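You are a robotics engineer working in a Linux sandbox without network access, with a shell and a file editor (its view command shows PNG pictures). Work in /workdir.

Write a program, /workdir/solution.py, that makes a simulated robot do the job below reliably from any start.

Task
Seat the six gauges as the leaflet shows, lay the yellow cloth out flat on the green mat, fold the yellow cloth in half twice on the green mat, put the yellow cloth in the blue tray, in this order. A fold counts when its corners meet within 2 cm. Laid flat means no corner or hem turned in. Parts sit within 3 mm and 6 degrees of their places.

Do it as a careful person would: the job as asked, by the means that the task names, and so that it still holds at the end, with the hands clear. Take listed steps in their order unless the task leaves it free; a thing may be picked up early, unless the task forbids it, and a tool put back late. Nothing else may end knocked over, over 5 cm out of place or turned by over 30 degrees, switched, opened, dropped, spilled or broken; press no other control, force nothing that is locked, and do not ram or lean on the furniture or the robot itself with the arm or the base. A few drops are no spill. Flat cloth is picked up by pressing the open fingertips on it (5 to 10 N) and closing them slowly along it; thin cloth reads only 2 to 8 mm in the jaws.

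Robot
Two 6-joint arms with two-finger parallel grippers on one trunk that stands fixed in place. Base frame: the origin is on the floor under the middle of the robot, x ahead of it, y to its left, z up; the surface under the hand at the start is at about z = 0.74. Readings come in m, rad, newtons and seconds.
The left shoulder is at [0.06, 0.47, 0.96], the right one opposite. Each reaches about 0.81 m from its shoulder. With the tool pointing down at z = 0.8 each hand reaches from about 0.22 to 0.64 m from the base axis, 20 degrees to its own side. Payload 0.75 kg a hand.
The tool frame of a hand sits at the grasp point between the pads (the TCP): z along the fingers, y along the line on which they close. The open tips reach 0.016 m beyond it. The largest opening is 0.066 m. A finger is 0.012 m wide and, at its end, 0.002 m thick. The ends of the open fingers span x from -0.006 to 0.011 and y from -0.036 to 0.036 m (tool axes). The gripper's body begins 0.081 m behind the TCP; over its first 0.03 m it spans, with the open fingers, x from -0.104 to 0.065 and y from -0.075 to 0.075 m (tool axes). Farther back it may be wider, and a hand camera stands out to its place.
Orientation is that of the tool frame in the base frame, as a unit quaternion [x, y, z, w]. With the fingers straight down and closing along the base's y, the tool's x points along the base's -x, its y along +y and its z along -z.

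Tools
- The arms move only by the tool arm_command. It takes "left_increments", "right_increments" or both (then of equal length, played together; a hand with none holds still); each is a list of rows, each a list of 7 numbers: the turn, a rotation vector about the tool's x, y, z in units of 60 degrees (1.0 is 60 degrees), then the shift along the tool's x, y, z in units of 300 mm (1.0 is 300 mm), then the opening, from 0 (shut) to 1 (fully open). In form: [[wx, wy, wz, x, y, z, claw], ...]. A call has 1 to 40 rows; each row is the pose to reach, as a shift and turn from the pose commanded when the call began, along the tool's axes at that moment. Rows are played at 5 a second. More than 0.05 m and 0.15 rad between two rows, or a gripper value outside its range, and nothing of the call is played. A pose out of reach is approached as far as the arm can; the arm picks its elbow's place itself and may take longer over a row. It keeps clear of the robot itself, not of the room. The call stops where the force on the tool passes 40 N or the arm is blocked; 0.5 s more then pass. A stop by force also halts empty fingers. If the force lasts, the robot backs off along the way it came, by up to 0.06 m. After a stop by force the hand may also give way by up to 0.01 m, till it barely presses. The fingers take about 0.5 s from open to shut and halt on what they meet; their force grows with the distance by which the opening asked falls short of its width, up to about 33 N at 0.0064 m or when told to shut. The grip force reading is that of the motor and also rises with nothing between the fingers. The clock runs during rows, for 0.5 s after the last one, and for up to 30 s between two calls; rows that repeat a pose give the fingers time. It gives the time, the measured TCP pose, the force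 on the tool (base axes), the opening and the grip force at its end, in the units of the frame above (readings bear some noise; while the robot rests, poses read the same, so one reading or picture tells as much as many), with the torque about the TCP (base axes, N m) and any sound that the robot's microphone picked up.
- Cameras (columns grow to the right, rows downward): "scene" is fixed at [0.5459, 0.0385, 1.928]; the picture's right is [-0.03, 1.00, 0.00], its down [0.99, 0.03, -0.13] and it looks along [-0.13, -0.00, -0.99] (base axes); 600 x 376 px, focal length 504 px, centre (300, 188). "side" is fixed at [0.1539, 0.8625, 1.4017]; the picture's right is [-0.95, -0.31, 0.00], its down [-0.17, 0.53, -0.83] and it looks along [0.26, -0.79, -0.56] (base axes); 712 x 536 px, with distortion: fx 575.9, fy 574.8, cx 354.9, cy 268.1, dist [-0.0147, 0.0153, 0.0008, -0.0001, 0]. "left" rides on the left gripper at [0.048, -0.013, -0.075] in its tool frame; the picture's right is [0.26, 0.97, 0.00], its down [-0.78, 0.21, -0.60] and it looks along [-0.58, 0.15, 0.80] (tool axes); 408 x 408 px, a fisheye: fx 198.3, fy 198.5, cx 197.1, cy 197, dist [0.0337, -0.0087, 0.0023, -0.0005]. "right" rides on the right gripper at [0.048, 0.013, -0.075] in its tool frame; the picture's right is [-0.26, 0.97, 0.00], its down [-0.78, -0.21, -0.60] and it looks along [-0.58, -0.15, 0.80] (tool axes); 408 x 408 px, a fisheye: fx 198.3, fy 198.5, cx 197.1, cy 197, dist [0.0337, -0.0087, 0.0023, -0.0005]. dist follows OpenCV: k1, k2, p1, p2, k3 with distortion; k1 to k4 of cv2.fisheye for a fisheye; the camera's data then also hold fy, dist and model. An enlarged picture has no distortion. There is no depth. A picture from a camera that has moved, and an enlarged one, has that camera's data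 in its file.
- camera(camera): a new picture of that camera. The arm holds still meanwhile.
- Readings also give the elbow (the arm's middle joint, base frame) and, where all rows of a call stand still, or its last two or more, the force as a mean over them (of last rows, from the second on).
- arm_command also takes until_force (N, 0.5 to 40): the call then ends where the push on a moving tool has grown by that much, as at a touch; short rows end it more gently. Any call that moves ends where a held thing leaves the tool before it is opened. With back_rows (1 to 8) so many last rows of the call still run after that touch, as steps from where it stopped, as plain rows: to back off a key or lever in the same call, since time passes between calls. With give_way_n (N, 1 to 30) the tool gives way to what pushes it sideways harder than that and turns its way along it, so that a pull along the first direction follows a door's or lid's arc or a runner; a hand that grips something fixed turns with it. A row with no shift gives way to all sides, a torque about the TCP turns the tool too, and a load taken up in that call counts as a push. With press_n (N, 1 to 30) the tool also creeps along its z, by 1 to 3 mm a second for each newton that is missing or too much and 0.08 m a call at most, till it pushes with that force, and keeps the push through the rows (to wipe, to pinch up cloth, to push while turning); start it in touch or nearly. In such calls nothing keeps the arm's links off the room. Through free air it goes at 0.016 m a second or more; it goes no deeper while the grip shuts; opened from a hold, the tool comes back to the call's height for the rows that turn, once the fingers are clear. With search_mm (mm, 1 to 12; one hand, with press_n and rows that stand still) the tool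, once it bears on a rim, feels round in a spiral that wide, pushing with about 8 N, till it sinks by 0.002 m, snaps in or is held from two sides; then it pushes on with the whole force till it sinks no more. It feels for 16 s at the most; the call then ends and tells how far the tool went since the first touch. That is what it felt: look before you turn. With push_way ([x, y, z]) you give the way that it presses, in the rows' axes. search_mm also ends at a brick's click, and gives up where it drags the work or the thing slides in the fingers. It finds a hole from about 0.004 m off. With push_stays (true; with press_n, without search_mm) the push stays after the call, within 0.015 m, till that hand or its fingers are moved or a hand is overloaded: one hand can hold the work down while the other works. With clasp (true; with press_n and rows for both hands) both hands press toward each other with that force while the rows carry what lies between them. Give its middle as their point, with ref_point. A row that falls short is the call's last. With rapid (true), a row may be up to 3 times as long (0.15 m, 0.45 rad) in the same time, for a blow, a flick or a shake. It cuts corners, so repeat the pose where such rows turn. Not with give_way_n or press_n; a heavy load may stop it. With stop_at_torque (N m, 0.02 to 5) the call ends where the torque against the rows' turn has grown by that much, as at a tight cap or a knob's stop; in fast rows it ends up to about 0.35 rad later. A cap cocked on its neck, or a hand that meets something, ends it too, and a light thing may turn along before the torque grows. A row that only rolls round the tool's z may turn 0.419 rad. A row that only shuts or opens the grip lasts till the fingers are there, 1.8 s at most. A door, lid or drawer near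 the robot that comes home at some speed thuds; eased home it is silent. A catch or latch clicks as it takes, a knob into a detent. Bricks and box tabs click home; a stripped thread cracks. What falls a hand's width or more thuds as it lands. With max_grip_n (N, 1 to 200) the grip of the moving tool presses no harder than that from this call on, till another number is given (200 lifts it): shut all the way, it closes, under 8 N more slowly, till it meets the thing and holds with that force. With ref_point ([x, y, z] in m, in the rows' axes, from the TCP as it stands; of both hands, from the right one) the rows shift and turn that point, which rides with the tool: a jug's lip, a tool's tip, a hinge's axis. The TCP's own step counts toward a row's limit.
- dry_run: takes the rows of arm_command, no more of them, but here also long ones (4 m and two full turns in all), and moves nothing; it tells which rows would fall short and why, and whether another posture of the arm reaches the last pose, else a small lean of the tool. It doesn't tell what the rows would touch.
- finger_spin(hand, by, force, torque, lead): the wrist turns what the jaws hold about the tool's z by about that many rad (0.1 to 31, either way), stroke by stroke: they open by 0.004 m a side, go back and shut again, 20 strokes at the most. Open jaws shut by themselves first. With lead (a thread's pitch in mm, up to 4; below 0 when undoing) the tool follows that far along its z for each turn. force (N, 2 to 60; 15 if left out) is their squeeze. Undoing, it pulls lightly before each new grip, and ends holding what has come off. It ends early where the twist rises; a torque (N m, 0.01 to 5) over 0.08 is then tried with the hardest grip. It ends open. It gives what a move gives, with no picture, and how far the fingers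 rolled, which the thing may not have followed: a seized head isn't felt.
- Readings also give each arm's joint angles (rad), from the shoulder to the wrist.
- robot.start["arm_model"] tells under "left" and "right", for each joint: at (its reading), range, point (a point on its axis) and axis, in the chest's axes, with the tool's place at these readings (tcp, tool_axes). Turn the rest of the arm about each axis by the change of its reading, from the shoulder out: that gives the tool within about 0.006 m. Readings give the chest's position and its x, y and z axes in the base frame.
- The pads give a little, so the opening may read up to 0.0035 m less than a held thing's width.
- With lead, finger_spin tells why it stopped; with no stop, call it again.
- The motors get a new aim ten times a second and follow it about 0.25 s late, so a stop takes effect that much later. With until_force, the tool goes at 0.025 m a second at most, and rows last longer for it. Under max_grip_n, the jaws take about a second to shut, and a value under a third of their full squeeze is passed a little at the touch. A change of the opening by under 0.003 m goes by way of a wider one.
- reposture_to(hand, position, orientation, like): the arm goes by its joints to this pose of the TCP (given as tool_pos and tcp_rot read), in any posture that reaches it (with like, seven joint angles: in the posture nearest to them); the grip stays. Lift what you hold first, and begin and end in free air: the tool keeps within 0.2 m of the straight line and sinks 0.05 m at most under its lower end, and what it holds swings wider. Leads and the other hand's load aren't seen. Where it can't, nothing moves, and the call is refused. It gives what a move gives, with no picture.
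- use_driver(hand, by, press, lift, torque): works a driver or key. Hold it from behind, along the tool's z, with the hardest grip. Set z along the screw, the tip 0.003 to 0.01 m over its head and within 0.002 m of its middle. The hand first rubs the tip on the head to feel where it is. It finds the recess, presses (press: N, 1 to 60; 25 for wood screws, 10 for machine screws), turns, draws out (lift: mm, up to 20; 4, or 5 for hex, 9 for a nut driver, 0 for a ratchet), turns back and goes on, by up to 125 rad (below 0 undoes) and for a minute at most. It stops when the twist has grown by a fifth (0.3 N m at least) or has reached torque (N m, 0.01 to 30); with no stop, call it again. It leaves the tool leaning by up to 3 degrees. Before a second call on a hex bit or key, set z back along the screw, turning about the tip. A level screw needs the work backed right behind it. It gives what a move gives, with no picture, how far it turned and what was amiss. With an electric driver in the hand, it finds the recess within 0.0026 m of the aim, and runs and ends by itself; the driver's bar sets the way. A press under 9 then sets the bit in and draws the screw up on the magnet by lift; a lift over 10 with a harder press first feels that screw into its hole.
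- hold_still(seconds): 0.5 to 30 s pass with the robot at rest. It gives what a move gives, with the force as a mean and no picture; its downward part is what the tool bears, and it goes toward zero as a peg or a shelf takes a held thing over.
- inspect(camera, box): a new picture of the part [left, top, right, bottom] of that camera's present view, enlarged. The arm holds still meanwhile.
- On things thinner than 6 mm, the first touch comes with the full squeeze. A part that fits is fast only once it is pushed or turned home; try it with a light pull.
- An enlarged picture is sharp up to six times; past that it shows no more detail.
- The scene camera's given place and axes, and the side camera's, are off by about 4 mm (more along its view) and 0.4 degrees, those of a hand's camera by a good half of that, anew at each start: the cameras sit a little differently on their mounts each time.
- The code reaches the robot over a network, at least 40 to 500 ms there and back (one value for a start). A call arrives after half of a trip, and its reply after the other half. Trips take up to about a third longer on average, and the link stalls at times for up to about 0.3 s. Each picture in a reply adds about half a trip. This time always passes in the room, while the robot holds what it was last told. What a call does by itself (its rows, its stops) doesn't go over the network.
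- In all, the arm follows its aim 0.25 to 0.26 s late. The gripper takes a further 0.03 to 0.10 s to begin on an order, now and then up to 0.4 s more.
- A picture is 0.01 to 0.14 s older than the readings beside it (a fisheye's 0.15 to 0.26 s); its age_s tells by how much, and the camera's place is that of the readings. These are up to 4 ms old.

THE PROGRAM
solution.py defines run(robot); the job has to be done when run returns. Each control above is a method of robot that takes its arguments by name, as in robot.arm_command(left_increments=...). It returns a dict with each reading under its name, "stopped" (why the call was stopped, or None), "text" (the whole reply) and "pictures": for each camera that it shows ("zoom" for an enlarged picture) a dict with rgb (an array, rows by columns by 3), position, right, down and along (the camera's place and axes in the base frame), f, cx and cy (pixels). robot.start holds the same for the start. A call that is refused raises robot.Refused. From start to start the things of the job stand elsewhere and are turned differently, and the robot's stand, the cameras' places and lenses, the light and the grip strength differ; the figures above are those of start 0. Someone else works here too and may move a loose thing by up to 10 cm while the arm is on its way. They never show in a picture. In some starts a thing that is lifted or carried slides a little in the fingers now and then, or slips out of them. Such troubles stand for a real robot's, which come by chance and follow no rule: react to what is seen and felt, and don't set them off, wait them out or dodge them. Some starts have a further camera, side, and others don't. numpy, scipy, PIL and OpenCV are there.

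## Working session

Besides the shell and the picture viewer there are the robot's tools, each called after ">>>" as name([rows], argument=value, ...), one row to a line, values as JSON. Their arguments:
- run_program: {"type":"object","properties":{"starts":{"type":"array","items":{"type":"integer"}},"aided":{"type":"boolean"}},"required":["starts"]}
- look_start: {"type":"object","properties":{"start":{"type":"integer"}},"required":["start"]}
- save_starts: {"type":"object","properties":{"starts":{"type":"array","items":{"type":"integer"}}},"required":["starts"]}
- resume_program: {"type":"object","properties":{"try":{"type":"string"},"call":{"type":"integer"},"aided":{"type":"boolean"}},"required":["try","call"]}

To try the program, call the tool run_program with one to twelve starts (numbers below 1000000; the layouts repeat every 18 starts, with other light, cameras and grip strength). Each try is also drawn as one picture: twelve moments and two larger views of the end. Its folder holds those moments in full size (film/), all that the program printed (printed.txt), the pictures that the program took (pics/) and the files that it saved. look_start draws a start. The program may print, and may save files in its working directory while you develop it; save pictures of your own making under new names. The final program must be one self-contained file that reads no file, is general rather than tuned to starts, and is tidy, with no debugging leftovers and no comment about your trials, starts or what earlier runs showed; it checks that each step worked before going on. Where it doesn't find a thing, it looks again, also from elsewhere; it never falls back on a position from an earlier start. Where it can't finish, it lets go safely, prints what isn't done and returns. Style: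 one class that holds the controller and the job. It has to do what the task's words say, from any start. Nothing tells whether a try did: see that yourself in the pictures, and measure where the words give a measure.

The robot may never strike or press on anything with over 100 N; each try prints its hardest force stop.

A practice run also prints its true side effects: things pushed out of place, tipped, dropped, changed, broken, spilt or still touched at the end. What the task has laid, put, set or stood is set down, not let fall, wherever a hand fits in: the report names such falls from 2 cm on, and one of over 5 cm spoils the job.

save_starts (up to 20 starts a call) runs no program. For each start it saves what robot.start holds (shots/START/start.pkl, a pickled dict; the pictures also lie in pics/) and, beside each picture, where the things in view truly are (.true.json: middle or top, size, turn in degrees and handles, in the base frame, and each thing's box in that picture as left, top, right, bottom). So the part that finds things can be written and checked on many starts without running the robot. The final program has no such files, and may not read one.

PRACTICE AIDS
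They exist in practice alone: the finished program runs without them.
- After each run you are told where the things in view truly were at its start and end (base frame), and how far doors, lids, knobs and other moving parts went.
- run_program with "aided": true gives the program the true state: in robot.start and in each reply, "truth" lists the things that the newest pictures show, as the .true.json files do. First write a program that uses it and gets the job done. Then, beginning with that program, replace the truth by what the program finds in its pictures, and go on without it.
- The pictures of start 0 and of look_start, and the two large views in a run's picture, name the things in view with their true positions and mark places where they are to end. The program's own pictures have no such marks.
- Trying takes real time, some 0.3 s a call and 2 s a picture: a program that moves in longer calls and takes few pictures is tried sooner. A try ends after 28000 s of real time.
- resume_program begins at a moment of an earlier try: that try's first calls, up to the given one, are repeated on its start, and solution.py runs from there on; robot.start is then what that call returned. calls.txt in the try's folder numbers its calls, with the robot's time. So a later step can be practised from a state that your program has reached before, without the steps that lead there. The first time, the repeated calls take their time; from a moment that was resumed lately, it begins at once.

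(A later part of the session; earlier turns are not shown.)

```bash
cd /workdir; cat src/p5_cloth.py
```

```text
#BEGIN CONSTANTS
CLOTH_SIDE = 0.30
PINCH_OPENING = 0.05
GATHERED = 0.0038
LIGHT_GRIP = 2.5
FIRM_GRIP = 5
HEM_HOLD = 0.26
HELD_CLOTH = 0.0009
HANG_Z = 1.07
WIDEST_HOLD = 0.262
DRAG_CURVE = ((0.04, 1, 0), (0.3, 0.88, 0.1), (0.55, 0.72, 0.25), (0.76, 0.48, 0.45), (0.9, 0.24, 0.65), (0.98, 0.08, 0.85), (1, 0, 1))
DRAW_IN_CURVE = ((0.04, 0.275), (0.3, 0.238), (0.55, 0.177), (0.75, 0.104), (0.9, 0.05), (1, 0.03), (1.005, 0.019), (1.01, 0.008))
TRAY_TOP = 0.77
TRAY_SIDE = 0.208
CORNER_WEIGHTS = [1.23, -0.45, -0.52, 0.09, -0.1, -0.94, -0.73, -0.28]
Hold = namedtuple("Hold", "middle yaw span axes")
#END CONSTANTS
    # ---------------------------------------------------------------- seeing the cloth

    def find_tray(self, picture):
        """Finds the blue tray, and lists all that stands around the mat as upright posts."""
        points = self.plane(self.mat + [-0.16, -0.62], (200, 220), TRAY_TOP, 0.002)
        red, yellow, light = self.tints(self.mosaic([picture], points))
        labels, count = ndimage.label(cv2.morphologyEx(((yellow < -0.25) & (red < -0.15)).astype(np.uint8), cv2.MORPH_OPEN, disc(1)))
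        boxes = [cv2.minAreaRect(points[labels == label][:, :2].astype(np.float32)) for label in range(1, count + 1)]
        boxes = [box for box in boxes if np.abs(np.array(box[1]) - TRAY_SIDE).max() < 0.025]
        if not boxes:
            raise Trouble("the blue tray is not in view")
        self.tray = np.array(boxes[0][0]), wrap(boxes[0][2], 90)
        rim = [self.tray[0] + TRAY_SIDE * (way(angle) / 2 + slide * way(angle + 90))
               for angle in self.tray[1] + np.arange(0, 360, 90) for slide in np.linspace(-0.5, 0.5, 20)]
        self.around = np.vstack([self.posts(), [(*point, 0.003, TRAY_TOP) for point in rim]])
        self.log("tray", *self.tray, boxes[0][1])  #dbg

    def cloth_mask(self, image, points):
        red, yellow, light = self.tints(image)
        sure = (yellow > 0.6) & (red > -0.08) & (red < 0.45) & (light > 3.3)
        likely = sure | (self.on_mat(points, 0.006) & (red > -0.1) & (yellow > 0.2))
        sure = largest_blob(cv2.morphologyEx(sure.astype(np.uint8), cv2.MORPH_OPEN, disc(2)))
        labels = ndimage.label(cv2.morphologyEx(likely.astype(np.uint8), cv2.MORPH_OPEN, disc(1)))[0]
        return ndimage.binary_fill_holes(np.isin(labels, labels[sure]) & (labels > 0))

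    def look_at_cloth(self):
        """The cloth from above, with both hands out of the way."""
        self.park(*HANDS)
        frame = self.take("scene")
        with contextlib.suppress(Trouble):
            self.find_tray(frame)
        points = self.plane(MAP_ORIGIN, np.array(MAP_SHAPE) // 3, MAT_Z, 3 * MAP_STEP)
        near = np.abs(points[..., :2] - self.mat - [-0.02, -0.15]) < [0.235, 0.5]
        mask = self.cloth_mask(self.mosaic([frame], points) * near.all(-1, keepdims=True), points)
        if mask.sum() * (3 * MAP_STEP) ** 2 < 0.004:
            raise Trouble("the yellow cloth is not in view")
        low, high = points[mask][:, :2].min(0) - 0.03, points[mask][:, :2].max(0) + 0.03
        points = self.plane(low, ((high - low) / MAP_STEP).astype(int), MAT_Z + 0.002)
        image = self.mosaic([frame] + self.take_tiles(low + 0.02, high - 0.02), points)
        cloth = {"image": image, "origin": low, "mask": self.cloth_mask(image, points)}
        cloth["outline"] = low + MAP_STEP * self.smooth_outline(cloth["mask"])
        cloth["middle"] = points[cloth["mask"]][:, :2].mean(0)
        cloth["area"] = cloth["mask"].sum() * MAP_STEP ** 2
        self.dump("cloth", cloth=cloth, truth=self.truth("yellow cloth"), mat=self.mat)  #dbg
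        return cloth

    @staticmethod
    def smooth_outline(mask):
        """A mask's outline in cells, anticlockwise and evenly spaced."""
        outline = ndimage.gaussian_filter1d(outline_of(mask), 1.0, axis=0, mode="wrap")
        if (outline[:, 0] * np.roll(outline[:, 1], -1) - outline[:, 1] * np.roll(outline[:, 0], -1)).sum() < 0:
            outline = outline[::-1]
        outline = np.vstack([outline, outline[:1]])
        run = np.r_[0, np.cumsum(length(np.diff(outline, axis=0)))]
        return np.stack([np.interp(np.arange(0, run[-1] - 0.5), run, column) for column in outline.T], 1)

    def find_tips(self, cloth):
        """The points of the cloth's outline, each with the odds that it is one of the cloth's own corners."""
        outline = self.smooth_outline(cloth["mask"])
        red, _, light = self.tints(cloth["image"], 1.0)
        inside = cv2.erode(cloth["mask"].astype(np.uint8), disc(6)) > 0
        stripes = np.clip(red - np.median(red[cloth["mask"]]) - 0.03, 0, 0.05) / 0.05
        creases = length(np.stack(np.gradient(blur(light, 1.0)), -1))

        def bend(reach):
            ahead, behind = np.roll(outline, -reach, 0) - outline, outline - np.roll(outline, reach, 0)
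            return np.degrees(np.arctan2(behind[:, 0] * ahead[:, 1] - behind[:, 1] * ahead[:, 0], (ahead * behind).sum(1)))

        bends = {reach: bend(reach) for reach in (5, 12, 25, 45)}
        peak = bends[5] + bends[12] + bends[25]
        cells = np.moveaxis(np.indices(inside.shape), 0, -1)
        tips = []
        for index in np.flatnonzero((peak == ndimage.maximum_filter1d(peak, 41, mode="wrap")) & (peak > 70)):
            tip = outline[index]
            sides = [outline[(index + sign * np.arange(4, 41)) % len(outline)] - tip for sign in (1, -1)]
            ways = [unit(side[20] - side[0]) for side in sides]
            inward = heading(ways[0]) + (heading(ways[1]) - heading(ways[0])) % 360 / 2
            along = (cells - tip) @ np.array([way(inward - 45), way(inward + 45)]).T
            cell = inside & (along.max(-1) < 58) & (along.min(-1) > -10)
            near = cell & (along.max(-1) < 40)
            crooked = sum(np.std(side @ [-straight[1], straight[0]]) for side, straight in zip(sides, ways))
            features = [min(bends[5][index], 75) / 30, abs(bends[12][index] - 88) / 30, max(0, 85 - bends[25][index]) / 30,
                        max(0, bends[25][index] - 95) / 30, np.log(crooked + 0.5),
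                        np.sqrt(stripes[cell].mean()) * 5 if cell.any() else 1,
                        np.log(creases[near].mean() * 100 + 0.3) if near.any() else 1, 1.0]
            tips.append({"at": cloth["origin"] + MAP_STEP * tip, "index": index, "inward": inward, "sharp": bends[25][index] > 60,
                         "features": features,  #dbg
                         "odds": 1 / (1 + np.exp(-np.dot(features, CORNER_WEIGHTS)))})
        return tips

    @staticmethod
    def corners_of(cloth, yaw):
        """Where the straight sides of an oblong cloth meet, seen along about this heading:
        near left, near right, far right, far left."""
        outline = cloth["outline"]
        yaw += wrap(cv2.minAreaRect((outline / MAP_STEP).astype(np.float32))[2] - yaw, 90)
        ends = [np.argmax(outline @ way(yaw + angle)) for angle in (45, 135, 225, 315, 45)]
        lines = []
        for first, last in zip(ends, ends[1:]):
            side = np.roll(outline, -first, 0)[:max(4, (last - first) % len(outline))]
            side = side[len(side) // 10:len(side) - len(side) // 10]
            dx, dy, x, y = cv2.fitLine(side.astype(np.float32), cv2.DIST_L1, 0, 1e-4, 1e-3).ravel()
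            lines.append(np.cross([x, y, 1], [x + dx, y + dy, 1]))
        corners = np.cross(lines, np.roll(lines, -1, 0))
        return corners[:, :2] / (corners[:, 2:] + 1e-9)

    def glance(self, hand, picture, point, reach=0.045):
        """The cloth around a point as a hand's camera shows it, placed where the arm reckons its hand to be."""
        points = self.plane(point[:2] - reach, (int(2 * reach / MAP_STEP),) * 2, point[2])
        image = self.mosaic([dict(picture, **self.camera_pose(hand, *self.pose(hand)))], points)
        view = {"image": image, "origin": point[:2] - reach, "mask": self.cloth_mask(image, points)}
        self.trace_mask("g" + hand[0], image, view["mask"])  #dbg
        return view

    # ---------------------------------------------------------------- handling the cloth

    def plan_pinch(self, hand, point, across, inward, least_pitch=14):
        """The best way to pinch at a point, closing along about the heading across: cost and pose.
        The heading inward leads farther onto the cloth."""
        bearing, plans = self.bearing(hand, point), []
        for yaw in bearing + np.arange(-100, 101, 5):
            plans.append((abs(wrap(yaw + 90 - across, 180)) + 0.03 * abs(yaw - bearing), yaw))
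        best = np.inf, None
        for cost, yaw in sorted(plans):
            for pitch in range(least_pitch, 45, 3):
                total = cost + 0.3 * pitch + max(0, pitch - 35)
                if total >= best[0]:
                    break
                pose = self.tips_to(at(point, self.ground(point)), tool_axes(yaw, pitch),
                                    claw=PINCH_OPENING / MAX_OPENING, inward=0.005 * way(inward))
                distance, bend = self.stretch(hand, pose["to"], pose["axes"])
                if (0.26 < distance < 0.565 and 0.4 < bend < 2
                        and self.clearance(pose["to"], pose["axes"], PINCH_OPENING, self.around) > 0.006):
                    best = total, pose
        return best

    def hover_over(self, poses):
        """Brings the fingertips of one or both hands to just above their poses. Returns each hand's picture from there."""
        self.move(**{hand: [dict(pose, to=at(pose["to"], 0.9)), {"by": UP * (pose["to"][2] - 0.865)}] for hand, pose in poses.items()})
        pictures = {hand: self.locate(hand) for hand in poses}
        for hand in poses:
            self.trim(hand)
        return pictures

    def press(self, force, **routes):
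        """Moves hands while they press downward."""
        down = unit(sum(-UP @ self.goal[hand][1] for hand in routes))
        self.move(pace=0.005, rest=0, options={"press_n": force, "push_way": down.tolist()}, **routes)

    def touch_down(self, poses, force=6.5):
        """Presses hovering fingertips on the cloth."""
        self.move(pace=0.012, **{hand: {"to": pose["to"] + UP * 0.005} for hand, pose in poses.items()})
        self.press(force, **{hand: {"rows": 5} for hand in poses})

    def jaws(self, hands, opening, force=200, rows=1):
        """Brings the jaws to an opening; cloth that shifts between them may stop a call on the way."""
        for _ in range(4):
            with contextlib.suppress(Trouble):
                self.move(rest=2, options={"max_grip_n": force}, **{hand: {"claw": opening / MAX_OPENING, "rows": rows} for hand in hands})
                return
            rows = 2
        self.claw.update({hand: opening / MAX_OPENING for hand in hands})

    def lift_off(self, *hands, by=0.025):
        """Raises hands that have pressed on the bench, and takes up the height that the pressing has left them at."""
        with contextlib.suppress(Trouble):
            self.move(pace=0.012, **{hand: {"by": UP * by} for hand in hands})
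        for hand in hands:
            self.aim[hand] = self.aim[hand][0] + UP * (self.pose(hand)[0] - self.goal[hand][0]), self.aim[hand][1]

    def gather(self, hands, force):
        """Closes pressing fingertips along the cloth and lifts it a little. It is held lightly, because
        a hard squeeze leaves kinks."""
        self.trace_tips("pre", hands)  #dbg
        self.jaws(hands, GATHERED, rows=6)
        self.jaws(hands, 0, force)
        self.lift_off(*hands)
        self.log("PINCH", *[f"{h[0]}{self.opening(h) * 1e3:.1f}mm/{self.reading[h + '_finger_force']:.0f}N" for h in hands])  #dbg
        self.trace_tips("pin", hands)  #dbg

    def pinch(self, poses, force, attempts=3):
        """Picks the cloth up with one or both hands. A hand that gets nothing tries again farther in."""
        for attempt in range(attempts):
            if attempt:
                self.move(rest=0, options={"max_grip_n": 200}, **{hand: {"by": UP * 0.03} for hand in poses})
                poses = {hand: dict(pose, to=pose["to"] + at(pose["inward"], 0)) for hand, pose in poses.items()}
            self.hover_over(poses)
            self.touch_down(poses)
            self.gather(poses, force)
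            poses = {hand: pose for hand, pose in poses.items() if self.opening(hand) < HELD_CLOTH}
            if not poses:
                return
        self.check_hold(*poses)

    def check_hold(self, *hands):
        for hand in hands:
            if self.opening(hand) < HELD_CLOTH:
                raise Trouble(f"the {hand} hand does not hold the cloth")

    def within_reach(self, hand, point, axes, reach=0.565):
        """A waypoint for the fingertips with these axes, leant outward or inward only as far as reach demands."""
        across = at(way(self.bearing(hand, point) - 90), 0)
        for lean in sorted(range(-30, 91), key=abs):
            pose = self.tips_to(point, turn(across * np.radians(lean)) @ axes)
            distance, bend = self.stretch(hand, pose["to"], pose["axes"])
            if distance < reach and 0.38 < bend < 2.0:
                if point[2] > 0.86 or (self.clearance(pose["to"], pose["axes"], 0.03, self.around) > 0.005 and (
                        pose["to"] + self.gripper_shape(0.0) @ pose["axes"].T)[:, 2].min() > min(0.755, point[2] - 0.01)):
                    return pose
                break
        raise Trouble(f"the {hand} hand cannot reach {np.round(point, 2)}")

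    @staticmethod
    def hold_of(poses, splay=14, tilt=0):
        """How two hands will hold the cloth after these pinches: wrists splayed apart, fingers tilted outward."""
        left, right = (poses[hand]["to"] + poses[hand]["axes"] @ TIPS for hand in HANDS)
        yaw = wrap(heading(left - right) - 90)
        rolls = {hand: np.clip(wrap(heading(poses[hand]["axes"][:, 1]) - 90 - yaw + 45 * SIDE[hand]), -85, 85) - 45 * SIDE[hand]
                 for hand in HANDS}
        axes = {hand: turn([0, -np.radians(tilt), 0]) @ turn([-np.radians(splay) * SIDE[hand], 0, 0]) @ tool_axes(rolls[hand])
                for hand in HANDS}
        return Hold((left + right)[:2] / 2, yaw, length((left - right)[:2]) - 0.005, axes)

    def abreast(self, hold, path, gap=0.022):
        """Routes for both hands with the cloth between them; a path lists their middle, height and heading."""
        routes = {hand: [self.within_reach(hand, at(middle + way(yaw + 90) * SIDE[hand] * hold.span / 2, z),
                                           turn(UP * np.radians(yaw)) @ hold.axes[hand]) for middle, z, yaw in path]
                  for hand in HANDS}
        if min(self.hand_gap([(pose["to"], pose["axes"]) for pose in pair]) for pair in zip(*routes.values())) < gap:
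            raise Trouble("the hands would come too close")
        return routes

    @staticmethod
    def hang_path(hold, middle, yaw, z):
        """A path that peels the held cloth off the bench and turns it as it comes free."""
        return [(hold.middle + part * (middle - hold.middle), height, hold.yaw + turned * (yaw - hold.yaw))
                for part, height, turned in ((0.05, 0.87, 0.1), (0.2, 0.97, 0.35), (0.55, z, 0.75), (1, z, 1))]

    @staticmethod
    def drag_path(start, end, yaw, drop, low):
        """A path that lays cloth hanging down by drop so that its lowest hem always trails."""
        travel = length(end - start)
        return [(start + unit(end - start) * (ahead * drop + dragged * (travel - drop)), max(low, MAT_Z + height * drop), yaw)
                for ahead, height, dragged in DRAG_CURVE]

    @staticmethod
    def first_feasible(plan, choices):
        """The plan for the first of these choices with which it is within reach."""
        for choice in choices:
            with contextlib.suppress(Trouble):
                return plan(choice)
        raise Trouble("the cloth cannot be laid within reach")

    def let_go(self, *hands):
        """Opens the hands and draws them off; shutting them then tells whether cloth has come along."""
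        for claw in (0.5, 1.0, 1.0):
            axes = {hand: self.goal[hand][1] for hand in hands}
            self.jaws(hands, 0.016)
            self.move(rest=2, **{hand: {"claw": claw, "by": axes[hand][:, 1] * axes[hand][2, 1] * claw * 0.045, "rows": 3} for hand in hands})
            self.move(pace=0.014, rest=0, **{hand: [{"by": -0.017 * axes[hand][:, 2]}, {"by": UP * 0.055}] for hand in hands})
            self.jaws(hands, 0)
            hands = [hand for hand in hands if self.opening(hand) > HELD_CLOTH]
            if not hands:
                return
            self.log("HOOKED", hands)  #dbg
            self.move(pace=0.02, **{hand: {"by": -UP * 0.06} for hand in hands})

    def trail(self, hand):
        """Lets the cloth hang from one hand, then draws it out across the mat toward that hand's side."""
        side, route, now = SIDE[hand], [], self.tips(hand)
        roll = np.clip(wrap(heading(self.goal[hand][1][:, 1]) - 90 - self.bearing(hand, now)), -70, 70)
        path = [at(now, max(now[2], 0.95)), at(now, 1.17)] + [
            at(self.mat + [-0.06, y * side], z) for y, z in ((-0.14, 1.17), (-0.13, 1.08), (-0.03, 0.94), (0.08, 0.81), (0.15 - 0.02 * side, 0.765))]
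        for point in path:
            bearing = self.bearing(hand, point)
            route.append(self.first_feasible(lambda back: self.within_reach(hand, point - at(back * way(bearing), 0), tool_axes(bearing + roll)),
                                             np.arange(0, 0.3, 0.01)))
        self.move(rest=3, **{hand: route[:3]})
        self.move(pace=0.03, **{hand: route[3:]})
        self.let_go(hand)

    def recover_cloth(self):
        """After trouble, lays whatever the hands still hold on the bench, and frees them."""
        holding = [hand for hand in HANDS if self.claw[hand] == 0 and self.opening(hand) > HELD_CLOTH]
        if not holding or max(self.tips(hand)[2] for hand in holding) < 0.83:
            self.let_go(*[hand for hand in HANDS if self.tips(hand)[2] < 0.83] or HANDS)
            return
        other = HANDS[holding[-1] == "left"]
        self.move(**{other: {"claw": 1.0}})
        self.move(**{other: {"by": at(-0.05 * way(self.bearing(other, self.tips(other))), 0.04)}})
        self.park(other)
        self.trail(holding[-1])

    # ---------------------------------------------------------------- laying the cloth flat

    def find_grips(self, cloth):
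        """Places to take hold of. The fingers close along the cloth's outline, and keep far enough
        from its points to leave no kink in a corner."""
        outline, grips = cloth["outline"], []
        spots = [(tip, side * 38) for tip in cloth["tips"] for side in (1, -1)]
        spots += [({"at": outline[index], "index": index, "sharp": False, "odds": 0.0}, 0) for index in range(0, len(outline) - 10, 25)
                  if all(abs(wrap(index - tip["index"], len(outline))) > 50 for tip in cloth["tips"])]
        for spot, slide in spots:
            behind, middle, ahead = outline[(spot["index"] + slide + np.array([-25, 0, 25])) % len(outline)]
            along = heading(ahead - behind)
            point = middle + 0.012 * way(along + 90)
            fingers = (point + np.outer([-0.5, 0.5], PINCH_OPENING * way(along)) - cloth["origin"]) / MAP_STEP
            off = 2 - ndimage.map_coordinates(cloth["mask"].astype(float), fingers.T, order=0).sum()
            kinks = sum(tip["odds"] for tip in cloth["tips"] if length(tip["at"] - point) < 0.03)
            tried = sum(length(point - place) < 0.02 for place in self.tried)
            grips.append(dict(spot, point=point, along=along, worth=spot["odds"] + 0.2 * spot["sharp"] - 0.3 * off - kinks - 0.5 * tried))
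        return grips

    def plan_grip(self, hand, grip):
        return self.plan_pinch(hand, grip["point"], grip["along"], grip["along"] + 90)

    def lane(self, x):
        """A point on the line along which the cloth is laid, this far beyond the mat's middle."""
        return np.array([self.mat[0] + x, np.clip(0, self.mat[1] - 0.012, self.mat[1])])

    def plan_spread(self, hold, span):
        """Paths to hang the cloth from both hands and to lay it on the mat, moving outward."""
        def plan(far):
            start = self.lane(max(-0.2, far - 0.31, 0.28 - self.mat[0]))
            paths = (self.hang_path(hold, self.lane(-0.12), 0, HANG_Z),
                     [(start, HANG_Z, 0)] + self.drag_path(start, self.lane(far), 0, 0.25, MAT_Z + 0.035))
            self.abreast(hold._replace(span=span), paths[0][-1:] + paths[1])
            self.abreast(hold, paths[0])
            return paths

        return self.first_feasible(plan, np.arange(0.14, 0.05, -0.015))

    def choose_pair(self, cloth, grips):
        """The best two grips for opening the cloth further with both hands: their pinches, or None."""
        pairs = []
        for left, right in itertools.permutations(grips, 2):
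            span, yaw = length(left["point"] - right["point"]), wrap(heading(left["point"] - right["point"]) - 90)
            if 0.13 < span < 0.31 and abs(yaw) < 100 and max(left["odds"], right["odds"]) > 0:
                detour = abs(wrap(left["index"] - right["index"], len(cloth["outline"]))) * MAP_STEP / (length(left["at"] - right["at"]) + 1e-3) - 1
                worth = left["worth"] + right["worth"] + max(left["odds"], right["odds"]) / 2 + 2 * min(1.0, span / WIDEST_HOLD)
                pairs.append((worth - min(1.5, 8 * detour) - abs(yaw) / 300 - left["at"][0] - right["at"][0], left, right))
        best = -np.inf, None, None
        for worth, left, right in sorted(pairs, key=lambda pair: -pair[0])[:60]:
            if worth < best[0]:
                break
            (cost, pose), (other_cost, other) = self.plan_grip("left", left), self.plan_grip("right", right)
            worth -= (cost + other_cost) / 150
            if worth > best[0] and self.hand_gap([(one["to"], one["axes"]) for one in (pose, other)]) > 0.025:
                with contextlib.suppress(Trouble):
                    self.plan_spread(self.hold_of({"left": pose, "right": other}), WIDEST_HOLD)
                    best = worth, {"left": pose, "right": other}, (left, right)
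        return best[1:]

    def tauten(self, hold):
        """Parts the hands low over the bench until the cloth between them is about taut, which shows as a growing lag.
        Returns the new hold."""
        def lag():
            left, right = (place + axes @ TIPS for place, axes in map(self.pose, HANDS))
            return hold.span - length(left - right)

        place, lags = [(hold.middle, MAT_Z + 0.06, hold.yaw)], []
        while hold.span < WIDEST_HOLD - 0.005:
            wider = hold._replace(span=min(WIDEST_HOLD, hold.span + 0.009 * bool(lags)))
            try:
                routes = self.abreast(wider, place)
            except Trouble:
                break
            hold = wider
            self.move(pace=0.02, **routes)
            lags.append(lag())
            if lags[-1] > max(0.006, min(lags[-3:]) + 0.005):
                self.log("TAUT", hold.span, np.array(lags[-6:]) * 1e3)  #dbg
                return hold._replace(span=hold.span - lags[-1] - 0.006)
        self.log("WIDE", hold.span, np.array(lags[-6:]) * 1e3)  #dbg
        return hold

    def spread(self, poses):
        """Hangs the cloth from two pinches and lays it outward, which leaves its free hem nearest to the robot."""
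        hold = self.hold_of(poses)
        hang, lay = self.plan_spread(hold, max(hold.span, WIDEST_HOLD))
        self.log("SPREAD span", hold.span, "yaw", hold.yaw, "to", lay[-1][0][0] - self.mat[0])  #dbg
        self.pinch(poses, FIRM_GRIP)
        may_tauten, self.slipped = not self.slipped, True
        if may_tauten:
            hold = self.tauten(hold)
        self.check_hold(*HANDS)
        self.move(pace=0.035, rest=4, **self.abreast(hold, hang))
        self.check_hold(*HANDS)
        self.slipped = False
        self.move(pace=0.025, **self.abreast(hold, lay))
        self.let_go(*HANDS)

    def free_hem(self, cloth):
        """The left and right corner of a whole, straight hem that faces the robot, or None."""
        outline, hems = cloth["outline"], []
        for left, right in itertools.permutations([tip for tip in cloth["tips"] if tip["odds"] > 0.25], 2):
            span, yaw = length(left["at"] - right["at"]), wrap(heading(left["at"] - right["at"]) - 90)
            run = (right["index"] - left["index"]) % len(outline) * MAP_STEP
            skew = max(abs(wrap(left["inward"] - yaw + 45)), abs(wrap(right["inward"] - yaw - 45)))
            if 0.27 < span < 0.315 and run < 0.32 and abs(yaw) < 45 and skew < 25:
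                hems.append((left["odds"] + right["odds"], left["at"], right["at"]))
        self.log("HEMS", *[(round(h[0], 2), round(length(h[1] - h[2]), 3)) for h in hems])  #dbg
        return max(hems, key=lambda hem: hem[0])[1:] if hems else None

    def plan_draw_in(self, corners):
        """Shallow pinches at both corners of a hem, and routes to hang the cloth from them and to lay it toward the robot.
        The hem stays a little slack and the fingers point along the trailing cloth, or it would be creased."""
        yaw = wrap(heading(corners[0] - corners[1]) - 90)
        poses = {hand: self.plan_pinch(hand, corner - 0.001 * way(yaw) - 0.014 * SIDE[hand] * way(yaw + 90), yaw, yaw)[1]
                 for hand, corner in zip(HANDS, corners)}
        if not all(poses.values()):
            raise Trouble("the cloth's corners are out of reach")
        hold = self.hold_of(poses, 8, 40)._replace(span=HEM_HOLD)

        def plan(far):
            start, end = self.lane(far), self.lane(max(-0.145, far - 0.305, 0.325 - self.mat[0]))
            lay = [(start + gone * (end - start), MAT_Z + height, 0) for gone, height in DRAW_IN_CURVE]
            return poses, self.abreast(hold, self.hang_path(hold, start, 0, HANG_Z)), self.abreast(hold, lay)

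        return self.first_feasible(plan, np.arange(0.17, 0.08, -0.015))

    def draw_in(self, poses, hang, lay):
        self.log("DRAW IN")  #dbg
        self.pinch(poses, LIGHT_GRIP)
        self.move(pace=0.035, rest=3, **hang)
        self.check_hold(*HANDS)
        self.move(pace=0.02, **lay)
        self.let_go(*HANDS)

    def fetch(self, grips):
        """Draws the cloth out across the mat with one hand."""
        plans = [(*self.plan_grip(hand, grip), hand, grip) for grip in grips for hand in HANDS
                 if abs(grip["point"][1] - 0.47 * SIDE[hand]) < 0.65]
        plans = [plan for plan in plans if plan[1]]
        if not plans:
            raise Trouble("the yellow cloth is out of reach")
        _, pose, hand, grip = min(plans, key=lambda plan: plan[0] / 150 - plan[3]["worth"])
        self.log("FETCH", hand, grip["odds"])  #dbg
        self.tried.append(grip["point"])
        self.pinch({hand: pose}, FIRM_GRIP)
        self.trail(hand)

    def measure(self, cloth, yaw):
        """An oblong cloth's corners, its sides (near, right, far, left), and how far its outline falls short
        of each corner."""
        corners = self.corners_of(cloth, yaw)
        short = length(cloth["outline"][:, None] - corners).min(0)
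        return corners, length(np.roll(corners, -1, 0) - corners), short

    def lies_flat(self, cloth):
        """Whether the cloth lies on the mat at its full size, with no corner or hem turned in. The limits widen
        a little each time that it has come close."""
        corners, sides, short = self.measure(cloth, 0)
        slack = min(0.02, 0.003 * sum(share > 0.9 for share in self.shares))
        self.log("FLAT?", cloth["area"] / 0.09, sides * 1e3, short * 1e3)  #dbg
        return (cloth["area"] > (0.955 - 2 * slack) * CLOTH_SIDE ** 2 and np.abs(sides - CLOTH_SIDE).max() < 0.018 + slack
                and short.max() < 0.012 + slack / 2 and self.on_mat(corners, -slack).all()
                and abs(wrap(heading(corners[0] - corners[1]) - 90)) < 20)

    def open_further(self, cloth):
        """One move that opens the cloth: by a free hem if there is one, else by two grips, else, or if those
        have got nowhere, by one."""
        cloth = dict(cloth, tips=self.find_tips(cloth))
        self.shares.append(cloth["area"] / CLOTH_SIDE ** 2)
        stuck = len(self.shares) > 3 and self.shares[-1] < 0.55 and np.ptp(self.shares[-3:]) < 0.05
        if stuck:
            self.shares.append(0)
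        corners = self.free_hem(cloth)
        if corners and not self.drawn_in:
            self.drawn_in = True
            self.draw_in(*self.plan_draw_in(corners))
            return
        self.drawn_in = False
        grips = self.find_grips(cloth)
        poses, pair = (None, None) if stuck else self.choose_pair(cloth, grips)
        if poses:
            self.log("PAIR", *[grip["odds"] for grip in pair]); self.trace_pair(pair)  #dbg
            self.tried += [grip["point"] for grip in pair]
            self.spread(poses)
        else:
            self.fetch(grips)
        self.tried.clear()
```

```bash
cd /workdir; cat exp/e60.py; cat src/dbg.py; cat tmp/ed.py tmp/off.py; cat bs.sh; cat build.py
```

```text
import time
class Dev(Job):
    cap=1900
    def true_gap(self):
        k=np.array(self.truth("yellow cloth")["own_corners"]); return length(k[:,None]-k).max()
    def look_at_cloth(self):
        if time.time()-self._t>self.cap and self.folds==0: self.log('OUT OF TIME'); raise TimeoutError
        self.pics=self.folds>0
        return Job.look_at_cloth(self)
    def is_quarter(self,cloth):
        ok=Job.is_quarter(self,cloth); self.log('TRUEGAP',self.touch_ups,ok,self.in_tray(cloth),round(self.true_gap()*1e3))
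        self.trace_side('qs',at(cloth['middle'],0.75),0.12)
        return ok
    def fold_once(self,cloth):
        self.pics=True; self.log('FOLD1'); Job.fold_once(self,cloth)
def run(robot):
    j=Dev(Spy(robot)); j.log('go'); j.survey(); j.calibrate()
    try: j.seat_gauges()
    except Trouble as e: j.log('GAUGES FAILED',e); j.look_at_gauges()
    j.log('GAUGES DONE',len(j.seated)); j.save_state('seated')
    try: j.do_cloth(); j.log('ALL DONE')
    except (TimeoutError,Trouble) as e: j.log('FAILED',e)
    # debugging aids (not in the final build)
    def log(self, *a):
        if not hasattr(self, "_f"):
            import time; self._f = open("log.txt", "w"); self._t = time.time(); self._np = 0; self._calls = []
        import time
        fmt = lambda v: np.array2string(np.asarray(v, float), precision=4 if np.abs(v).max() < 1.5 else 1, suppress_small=True, max_line_width=300).replace("\n", "") if isinstance(v, np.ndarray) and v.size else (f"{v:.4g}" if isinstance(v, (float, np.floating)) else str(v))
        self._f.write(f"[c{self.robot._n} t{self.reading['time_s']:.0f} w{time.time() - self._t:.0f}] " + " ".join(" ".join(fmt(v).split()) for v in a) + "\n"); self._f.flush()

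    def trace_call(self, rows, options):
        r = self.reading
        import pickle
        with open("calls.pkl", "ab") as f:
            for h in rows: pickle.dump(dict(h=h, aim=self.inverse(h, *self.aim[h], self.read_joints(h), true=False), q=self.read_joints(h), J=self.forward(h, self.read_joints(h))[2], F=r[h + "_ft_force"], T=r[h + "_torque"], opt=options, stopped=r["stopped"]), f)
        extra = [l for l in r["text"].split("\n") if not l.startswith(("time_s", "left_", "right_", "chest", "left joints", "right joints", "stops so far"))]
        self.log("  mv", len(next(iter(rows.values()))), *[f"{h[0]}:{np.round(self.pose(h)[0], 3).tolist()} e{np.round((self.pose(h)[0] - self.goal[h][0]) * 1e3, 1).tolist()} F{np.round(r[h + '_ft_force']).astype(int).tolist()} w{self.opening(h) * 1e3:.1f} g{r[h + '_finger_force']}".replace(", ", ",") for h in rows], *([options] if options else []), *extra)

    def trace_picture(self, camera, picture):
        pass

    def dump(self, name, **data):
        import pickle
        self.log("dump", name)
        pickle.dump(data, open(f"d_{self.robot._n:04d}_{name}.pkl", "wb"))

    def save_state(self, name):
        import pickle
        pickle.dump({k: v for k, v in self.__dict__.items() if k not in ("robot", "_f", "_t", "_np", "_calls")}, open(f"state_{name}.pkl", "wb"))
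        self.log("STATE", name)

    def truth(self, name):
        for t in self.robot._last.get("truth", []):
            if t["name"] == name: return t


    def before_pinch(self, hand, pose):
        t = self.truth("yellow cloth")
        if t:
            p = pose["to"] + pose["axes"] @ TIPS; k = np.array(t["own_corners"]); c = k[length(k - p).argmin()]
            self.log("corner-from-pinch", hand, (c - p) * 1e3)

    pics = False

    def shot(self, name, rgb):
        cv2.imwrite(f"z_{self.robot._n:04d}_{name}.jpg", rgb[..., ::-1])

    def trace_mask(self, name, image, mask):
        if self.pics:
            v = image.copy(); cv2.drawContours(v, cv2.findContours(mask.astype(np.uint8), 0, 1)[0], -1, (255, 0, 255)); self.shot(name, v)

    def trace_tips(self, name, hands, r=0.05):
        for h in hands if self.pics else ():
            p, A = self.pose(h)
            self.shot(name + h[0], self.take(h, p + (TIPS + r * np.array(list(itertools.product([-1, 1], [-1.2, 1.2], [0])))) @ A.T)["rgb"])

    def trace_side(self, name, c, r=0.2):
        if not self.pics: return
        if "side" not in self.frames:
            try: self.frames["side"] = self.wrap_picture(self.robot.camera(camera="side")["pictures"]["side"], "side")
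            except Exception: self.frames["side"] = None
        if self.frames["side"] is None: return
        px = self.project(self.frames["side"], np.asarray(c) + r * np.array(list(itertools.product([-.8, .8], [-1, 1], [-.7, .7]))))
        self.shot(name, self.enlarge("side", np.clip(px.min(0), 0, [690, 510]), np.clip(px.max(0), 20, [712, 536]))["rgb"])

    def trace_cloth(self, name, cloth):
        t = self.truth("yellow cloth"); rect = cv2.minAreaRect((cloth["outline"] * 1e3).astype(np.float32))
        self.log("CLOTH", name, "area", cloth["area"] / 0.09, "rect", np.sort(rect[1]), round(wrap(rect[2], 90)), "mid", cloth["middle"] - self.mat)
        if t:
            k = np.array(t["own_corners"])
            self.log("  TRUE", t["lies_open"], t["top_z"], "gaps", np.array([round(length(a - b) * 1e3) for a, b in itertools.combinations(k, 2)]), "z", (k[:, 2] - MAT_Z) * 1e3)
        self.shot(name, cloth["image"]); self.save_state(name)

    def trace_pair(self, pair):
        t = self.truth("yellow cloth")
        if t: self.log("  true corner dist", *[round(length(np.array(t["own_corners"])[:, :2] - g["at"]).min() * 1e3) for g in pair])

    def trace_corners(self, name):
        if self.pics:
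            self.take("scene"); t = self.truth("yellow cloth")
            if t: self.log("K", name, t["lies_open"], *[str(np.round((np.array(k) - at(self.mat, MAT_Z)) * 1e3).astype(int).tolist()) for k in t["own_corners"]])
import re
class Ed:
    def __init__(s,p): s.p='/workdir/src/'+p; s.s=open(s.p).read()
    def rep(s,name,new):
        m=re.search(r'(    @staticmethod\n)?    def '+name+r'\(.*?(?=\n    def |\n    @staticmethod|\n    # -----|\Z)',s.s,re.S)
        s.s=s.s[:m.start()]+new.strip('\n')+'\n'+s.s[m.end():] if new else s.s[:m.start()]+s.s[m.end()+1:]
    def sub(s,a,b):
        assert a in s.s,a
        s.s=s.s.replace(a,b)
    def save(s): open(s.p,'w').write(s.s)
import sys,pickle,types,numpy as np
sys.path.insert(0,'/workdir')
import solution as S
from solution import *
def offline(path='/workdir/runs/089_start55/state_half.pkl'):
    j=Job.__new__(Job); j.__dict__.update(pickle.load(open(path,'rb'))); j.log=lambda *a:None
    return j
def set_mat(j,m):
    d=np.array(m)-j.mat; j.mat=np.array(m,float); j.around=j.around+np.r_[d,0,0]; j.tray=(j.tray[0]+d,j.tray[1])
MATS=[(.461,-.03),(.511,.02),(.461,-.13),(.511,-.08),(.561,-.03),(.461,.07),(.461,-.08)]
import glob,cv2
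from PIL import Image
def show(ims,cols=6,path='/workdir/tmp/sheet.png'):
    w=max(i.shape[1] for i in ims); rows=[]
    for k in range(0,len(ims),cols):
        r=ims[k:k+cols]; R=np.zeros((max(i.shape[0] for i in r),w*cols,3),np.uint8)
        for n,i in enumerate(r): R[:i.shape[0],n*w:n*w+i.shape[1]]=i[...,:3]
        rows.append(R)
    Image.fromarray(np.vstack(rows)).save(path)
#!/bin/bash
# batch summary: bs.sh RUNNUMBER
for d in runs/$1_*; do echo "== $d $(tail -2 $d/printed.txt | grep -i error | cut -c1-200)"; grep -E "GAUGES|TROUBLE|FOLD1|TRUEGAP|ALL DONE|FAILED|OUT OF" $d/log.txt | sed -E 's/\[c([0-9]+) t[0-9]+ w([0-9]+)\]/\1\/\2/' | cut -c1-90 | tr '\n' ';'; echo; echo "  areas: $(grep ' CLOTH ' $d/log.txt | sed -E 's/.*f([0-9]) area ([0-9.]{1,4}).*/\2/' | tr '\n' ' ')"; done
"""build.py [final | experiment.py]"""
import sys,glob,re,os
os.chdir('/workdir')
arg=sys.argv[1] if len(sys.argv)>1 else None
parts=[open(f).read() for f in sorted(glob.glob('src/p*.py'))]
consts=''; inits=''
for i,p in enumerate(parts):
    m=re.search(r'#BEGIN CONSTANTS\n(.*?)#END CONSTANTS\n',p,re.S)
    if m: consts+='\n'+m.group(1); p=p.replace(m.group(0),'')
    parts[i]=p
src=''.join(parts).replace('#CONSTANTS\n',consts).replace('        #INIT\n',open('src/init.txt').read())
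if arg=='final':
    src='\n'.join(l for l in src.split('\n') if '#dbg' not in l).rstrip()+'\n\n\ndef run(robot):\n    Job(robot).run()\n'
    open('solution.py','w').write(src)
else:
    src+=open('src/dbg.py').read()+'''
class Spy:
    def __init__(s,r): s.r=r; s.start=r.start; s.Refused=r.Refused; s._n=0; s._last=r.start
    def __getattr__(s,k):
        def f(**kw):
            s._n+=1; o=getattr(s.r,k)(**kw)
            if 'truth' in o: s._last=o
            return o
        return f
def restore(robot,path):
    import pickle
    j=Job.__new__(Job); j.__dict__.update(pickle.load(open(path,'rb'))); j.robot=Spy(robot)
    j.seated=[BYNAME[g[0]] for g in getattr(j,'seated',[])]
    for k in ('places',): setattr(j,k,{BYNAME[g[0]]:v for g,v in getattr(j,k,{}).items()})
    j.__dict__.setdefault('offset',{h:np.zeros(3) for h in HANDS})
    return j
BYNAME={g.name:g for g in GAUGES}
import copyreg; copyreg.pickle(Gauge,lambda g:(tuple,(tuple(g),)))
cv2.setNumThreads(1)
'''
    open('dev.py','w').write(src)
    open('solution.py','w').write(src+(open(arg).read() if arg else 'def run(robot):\n    Job(Spy(robot)).run()\n'))
```

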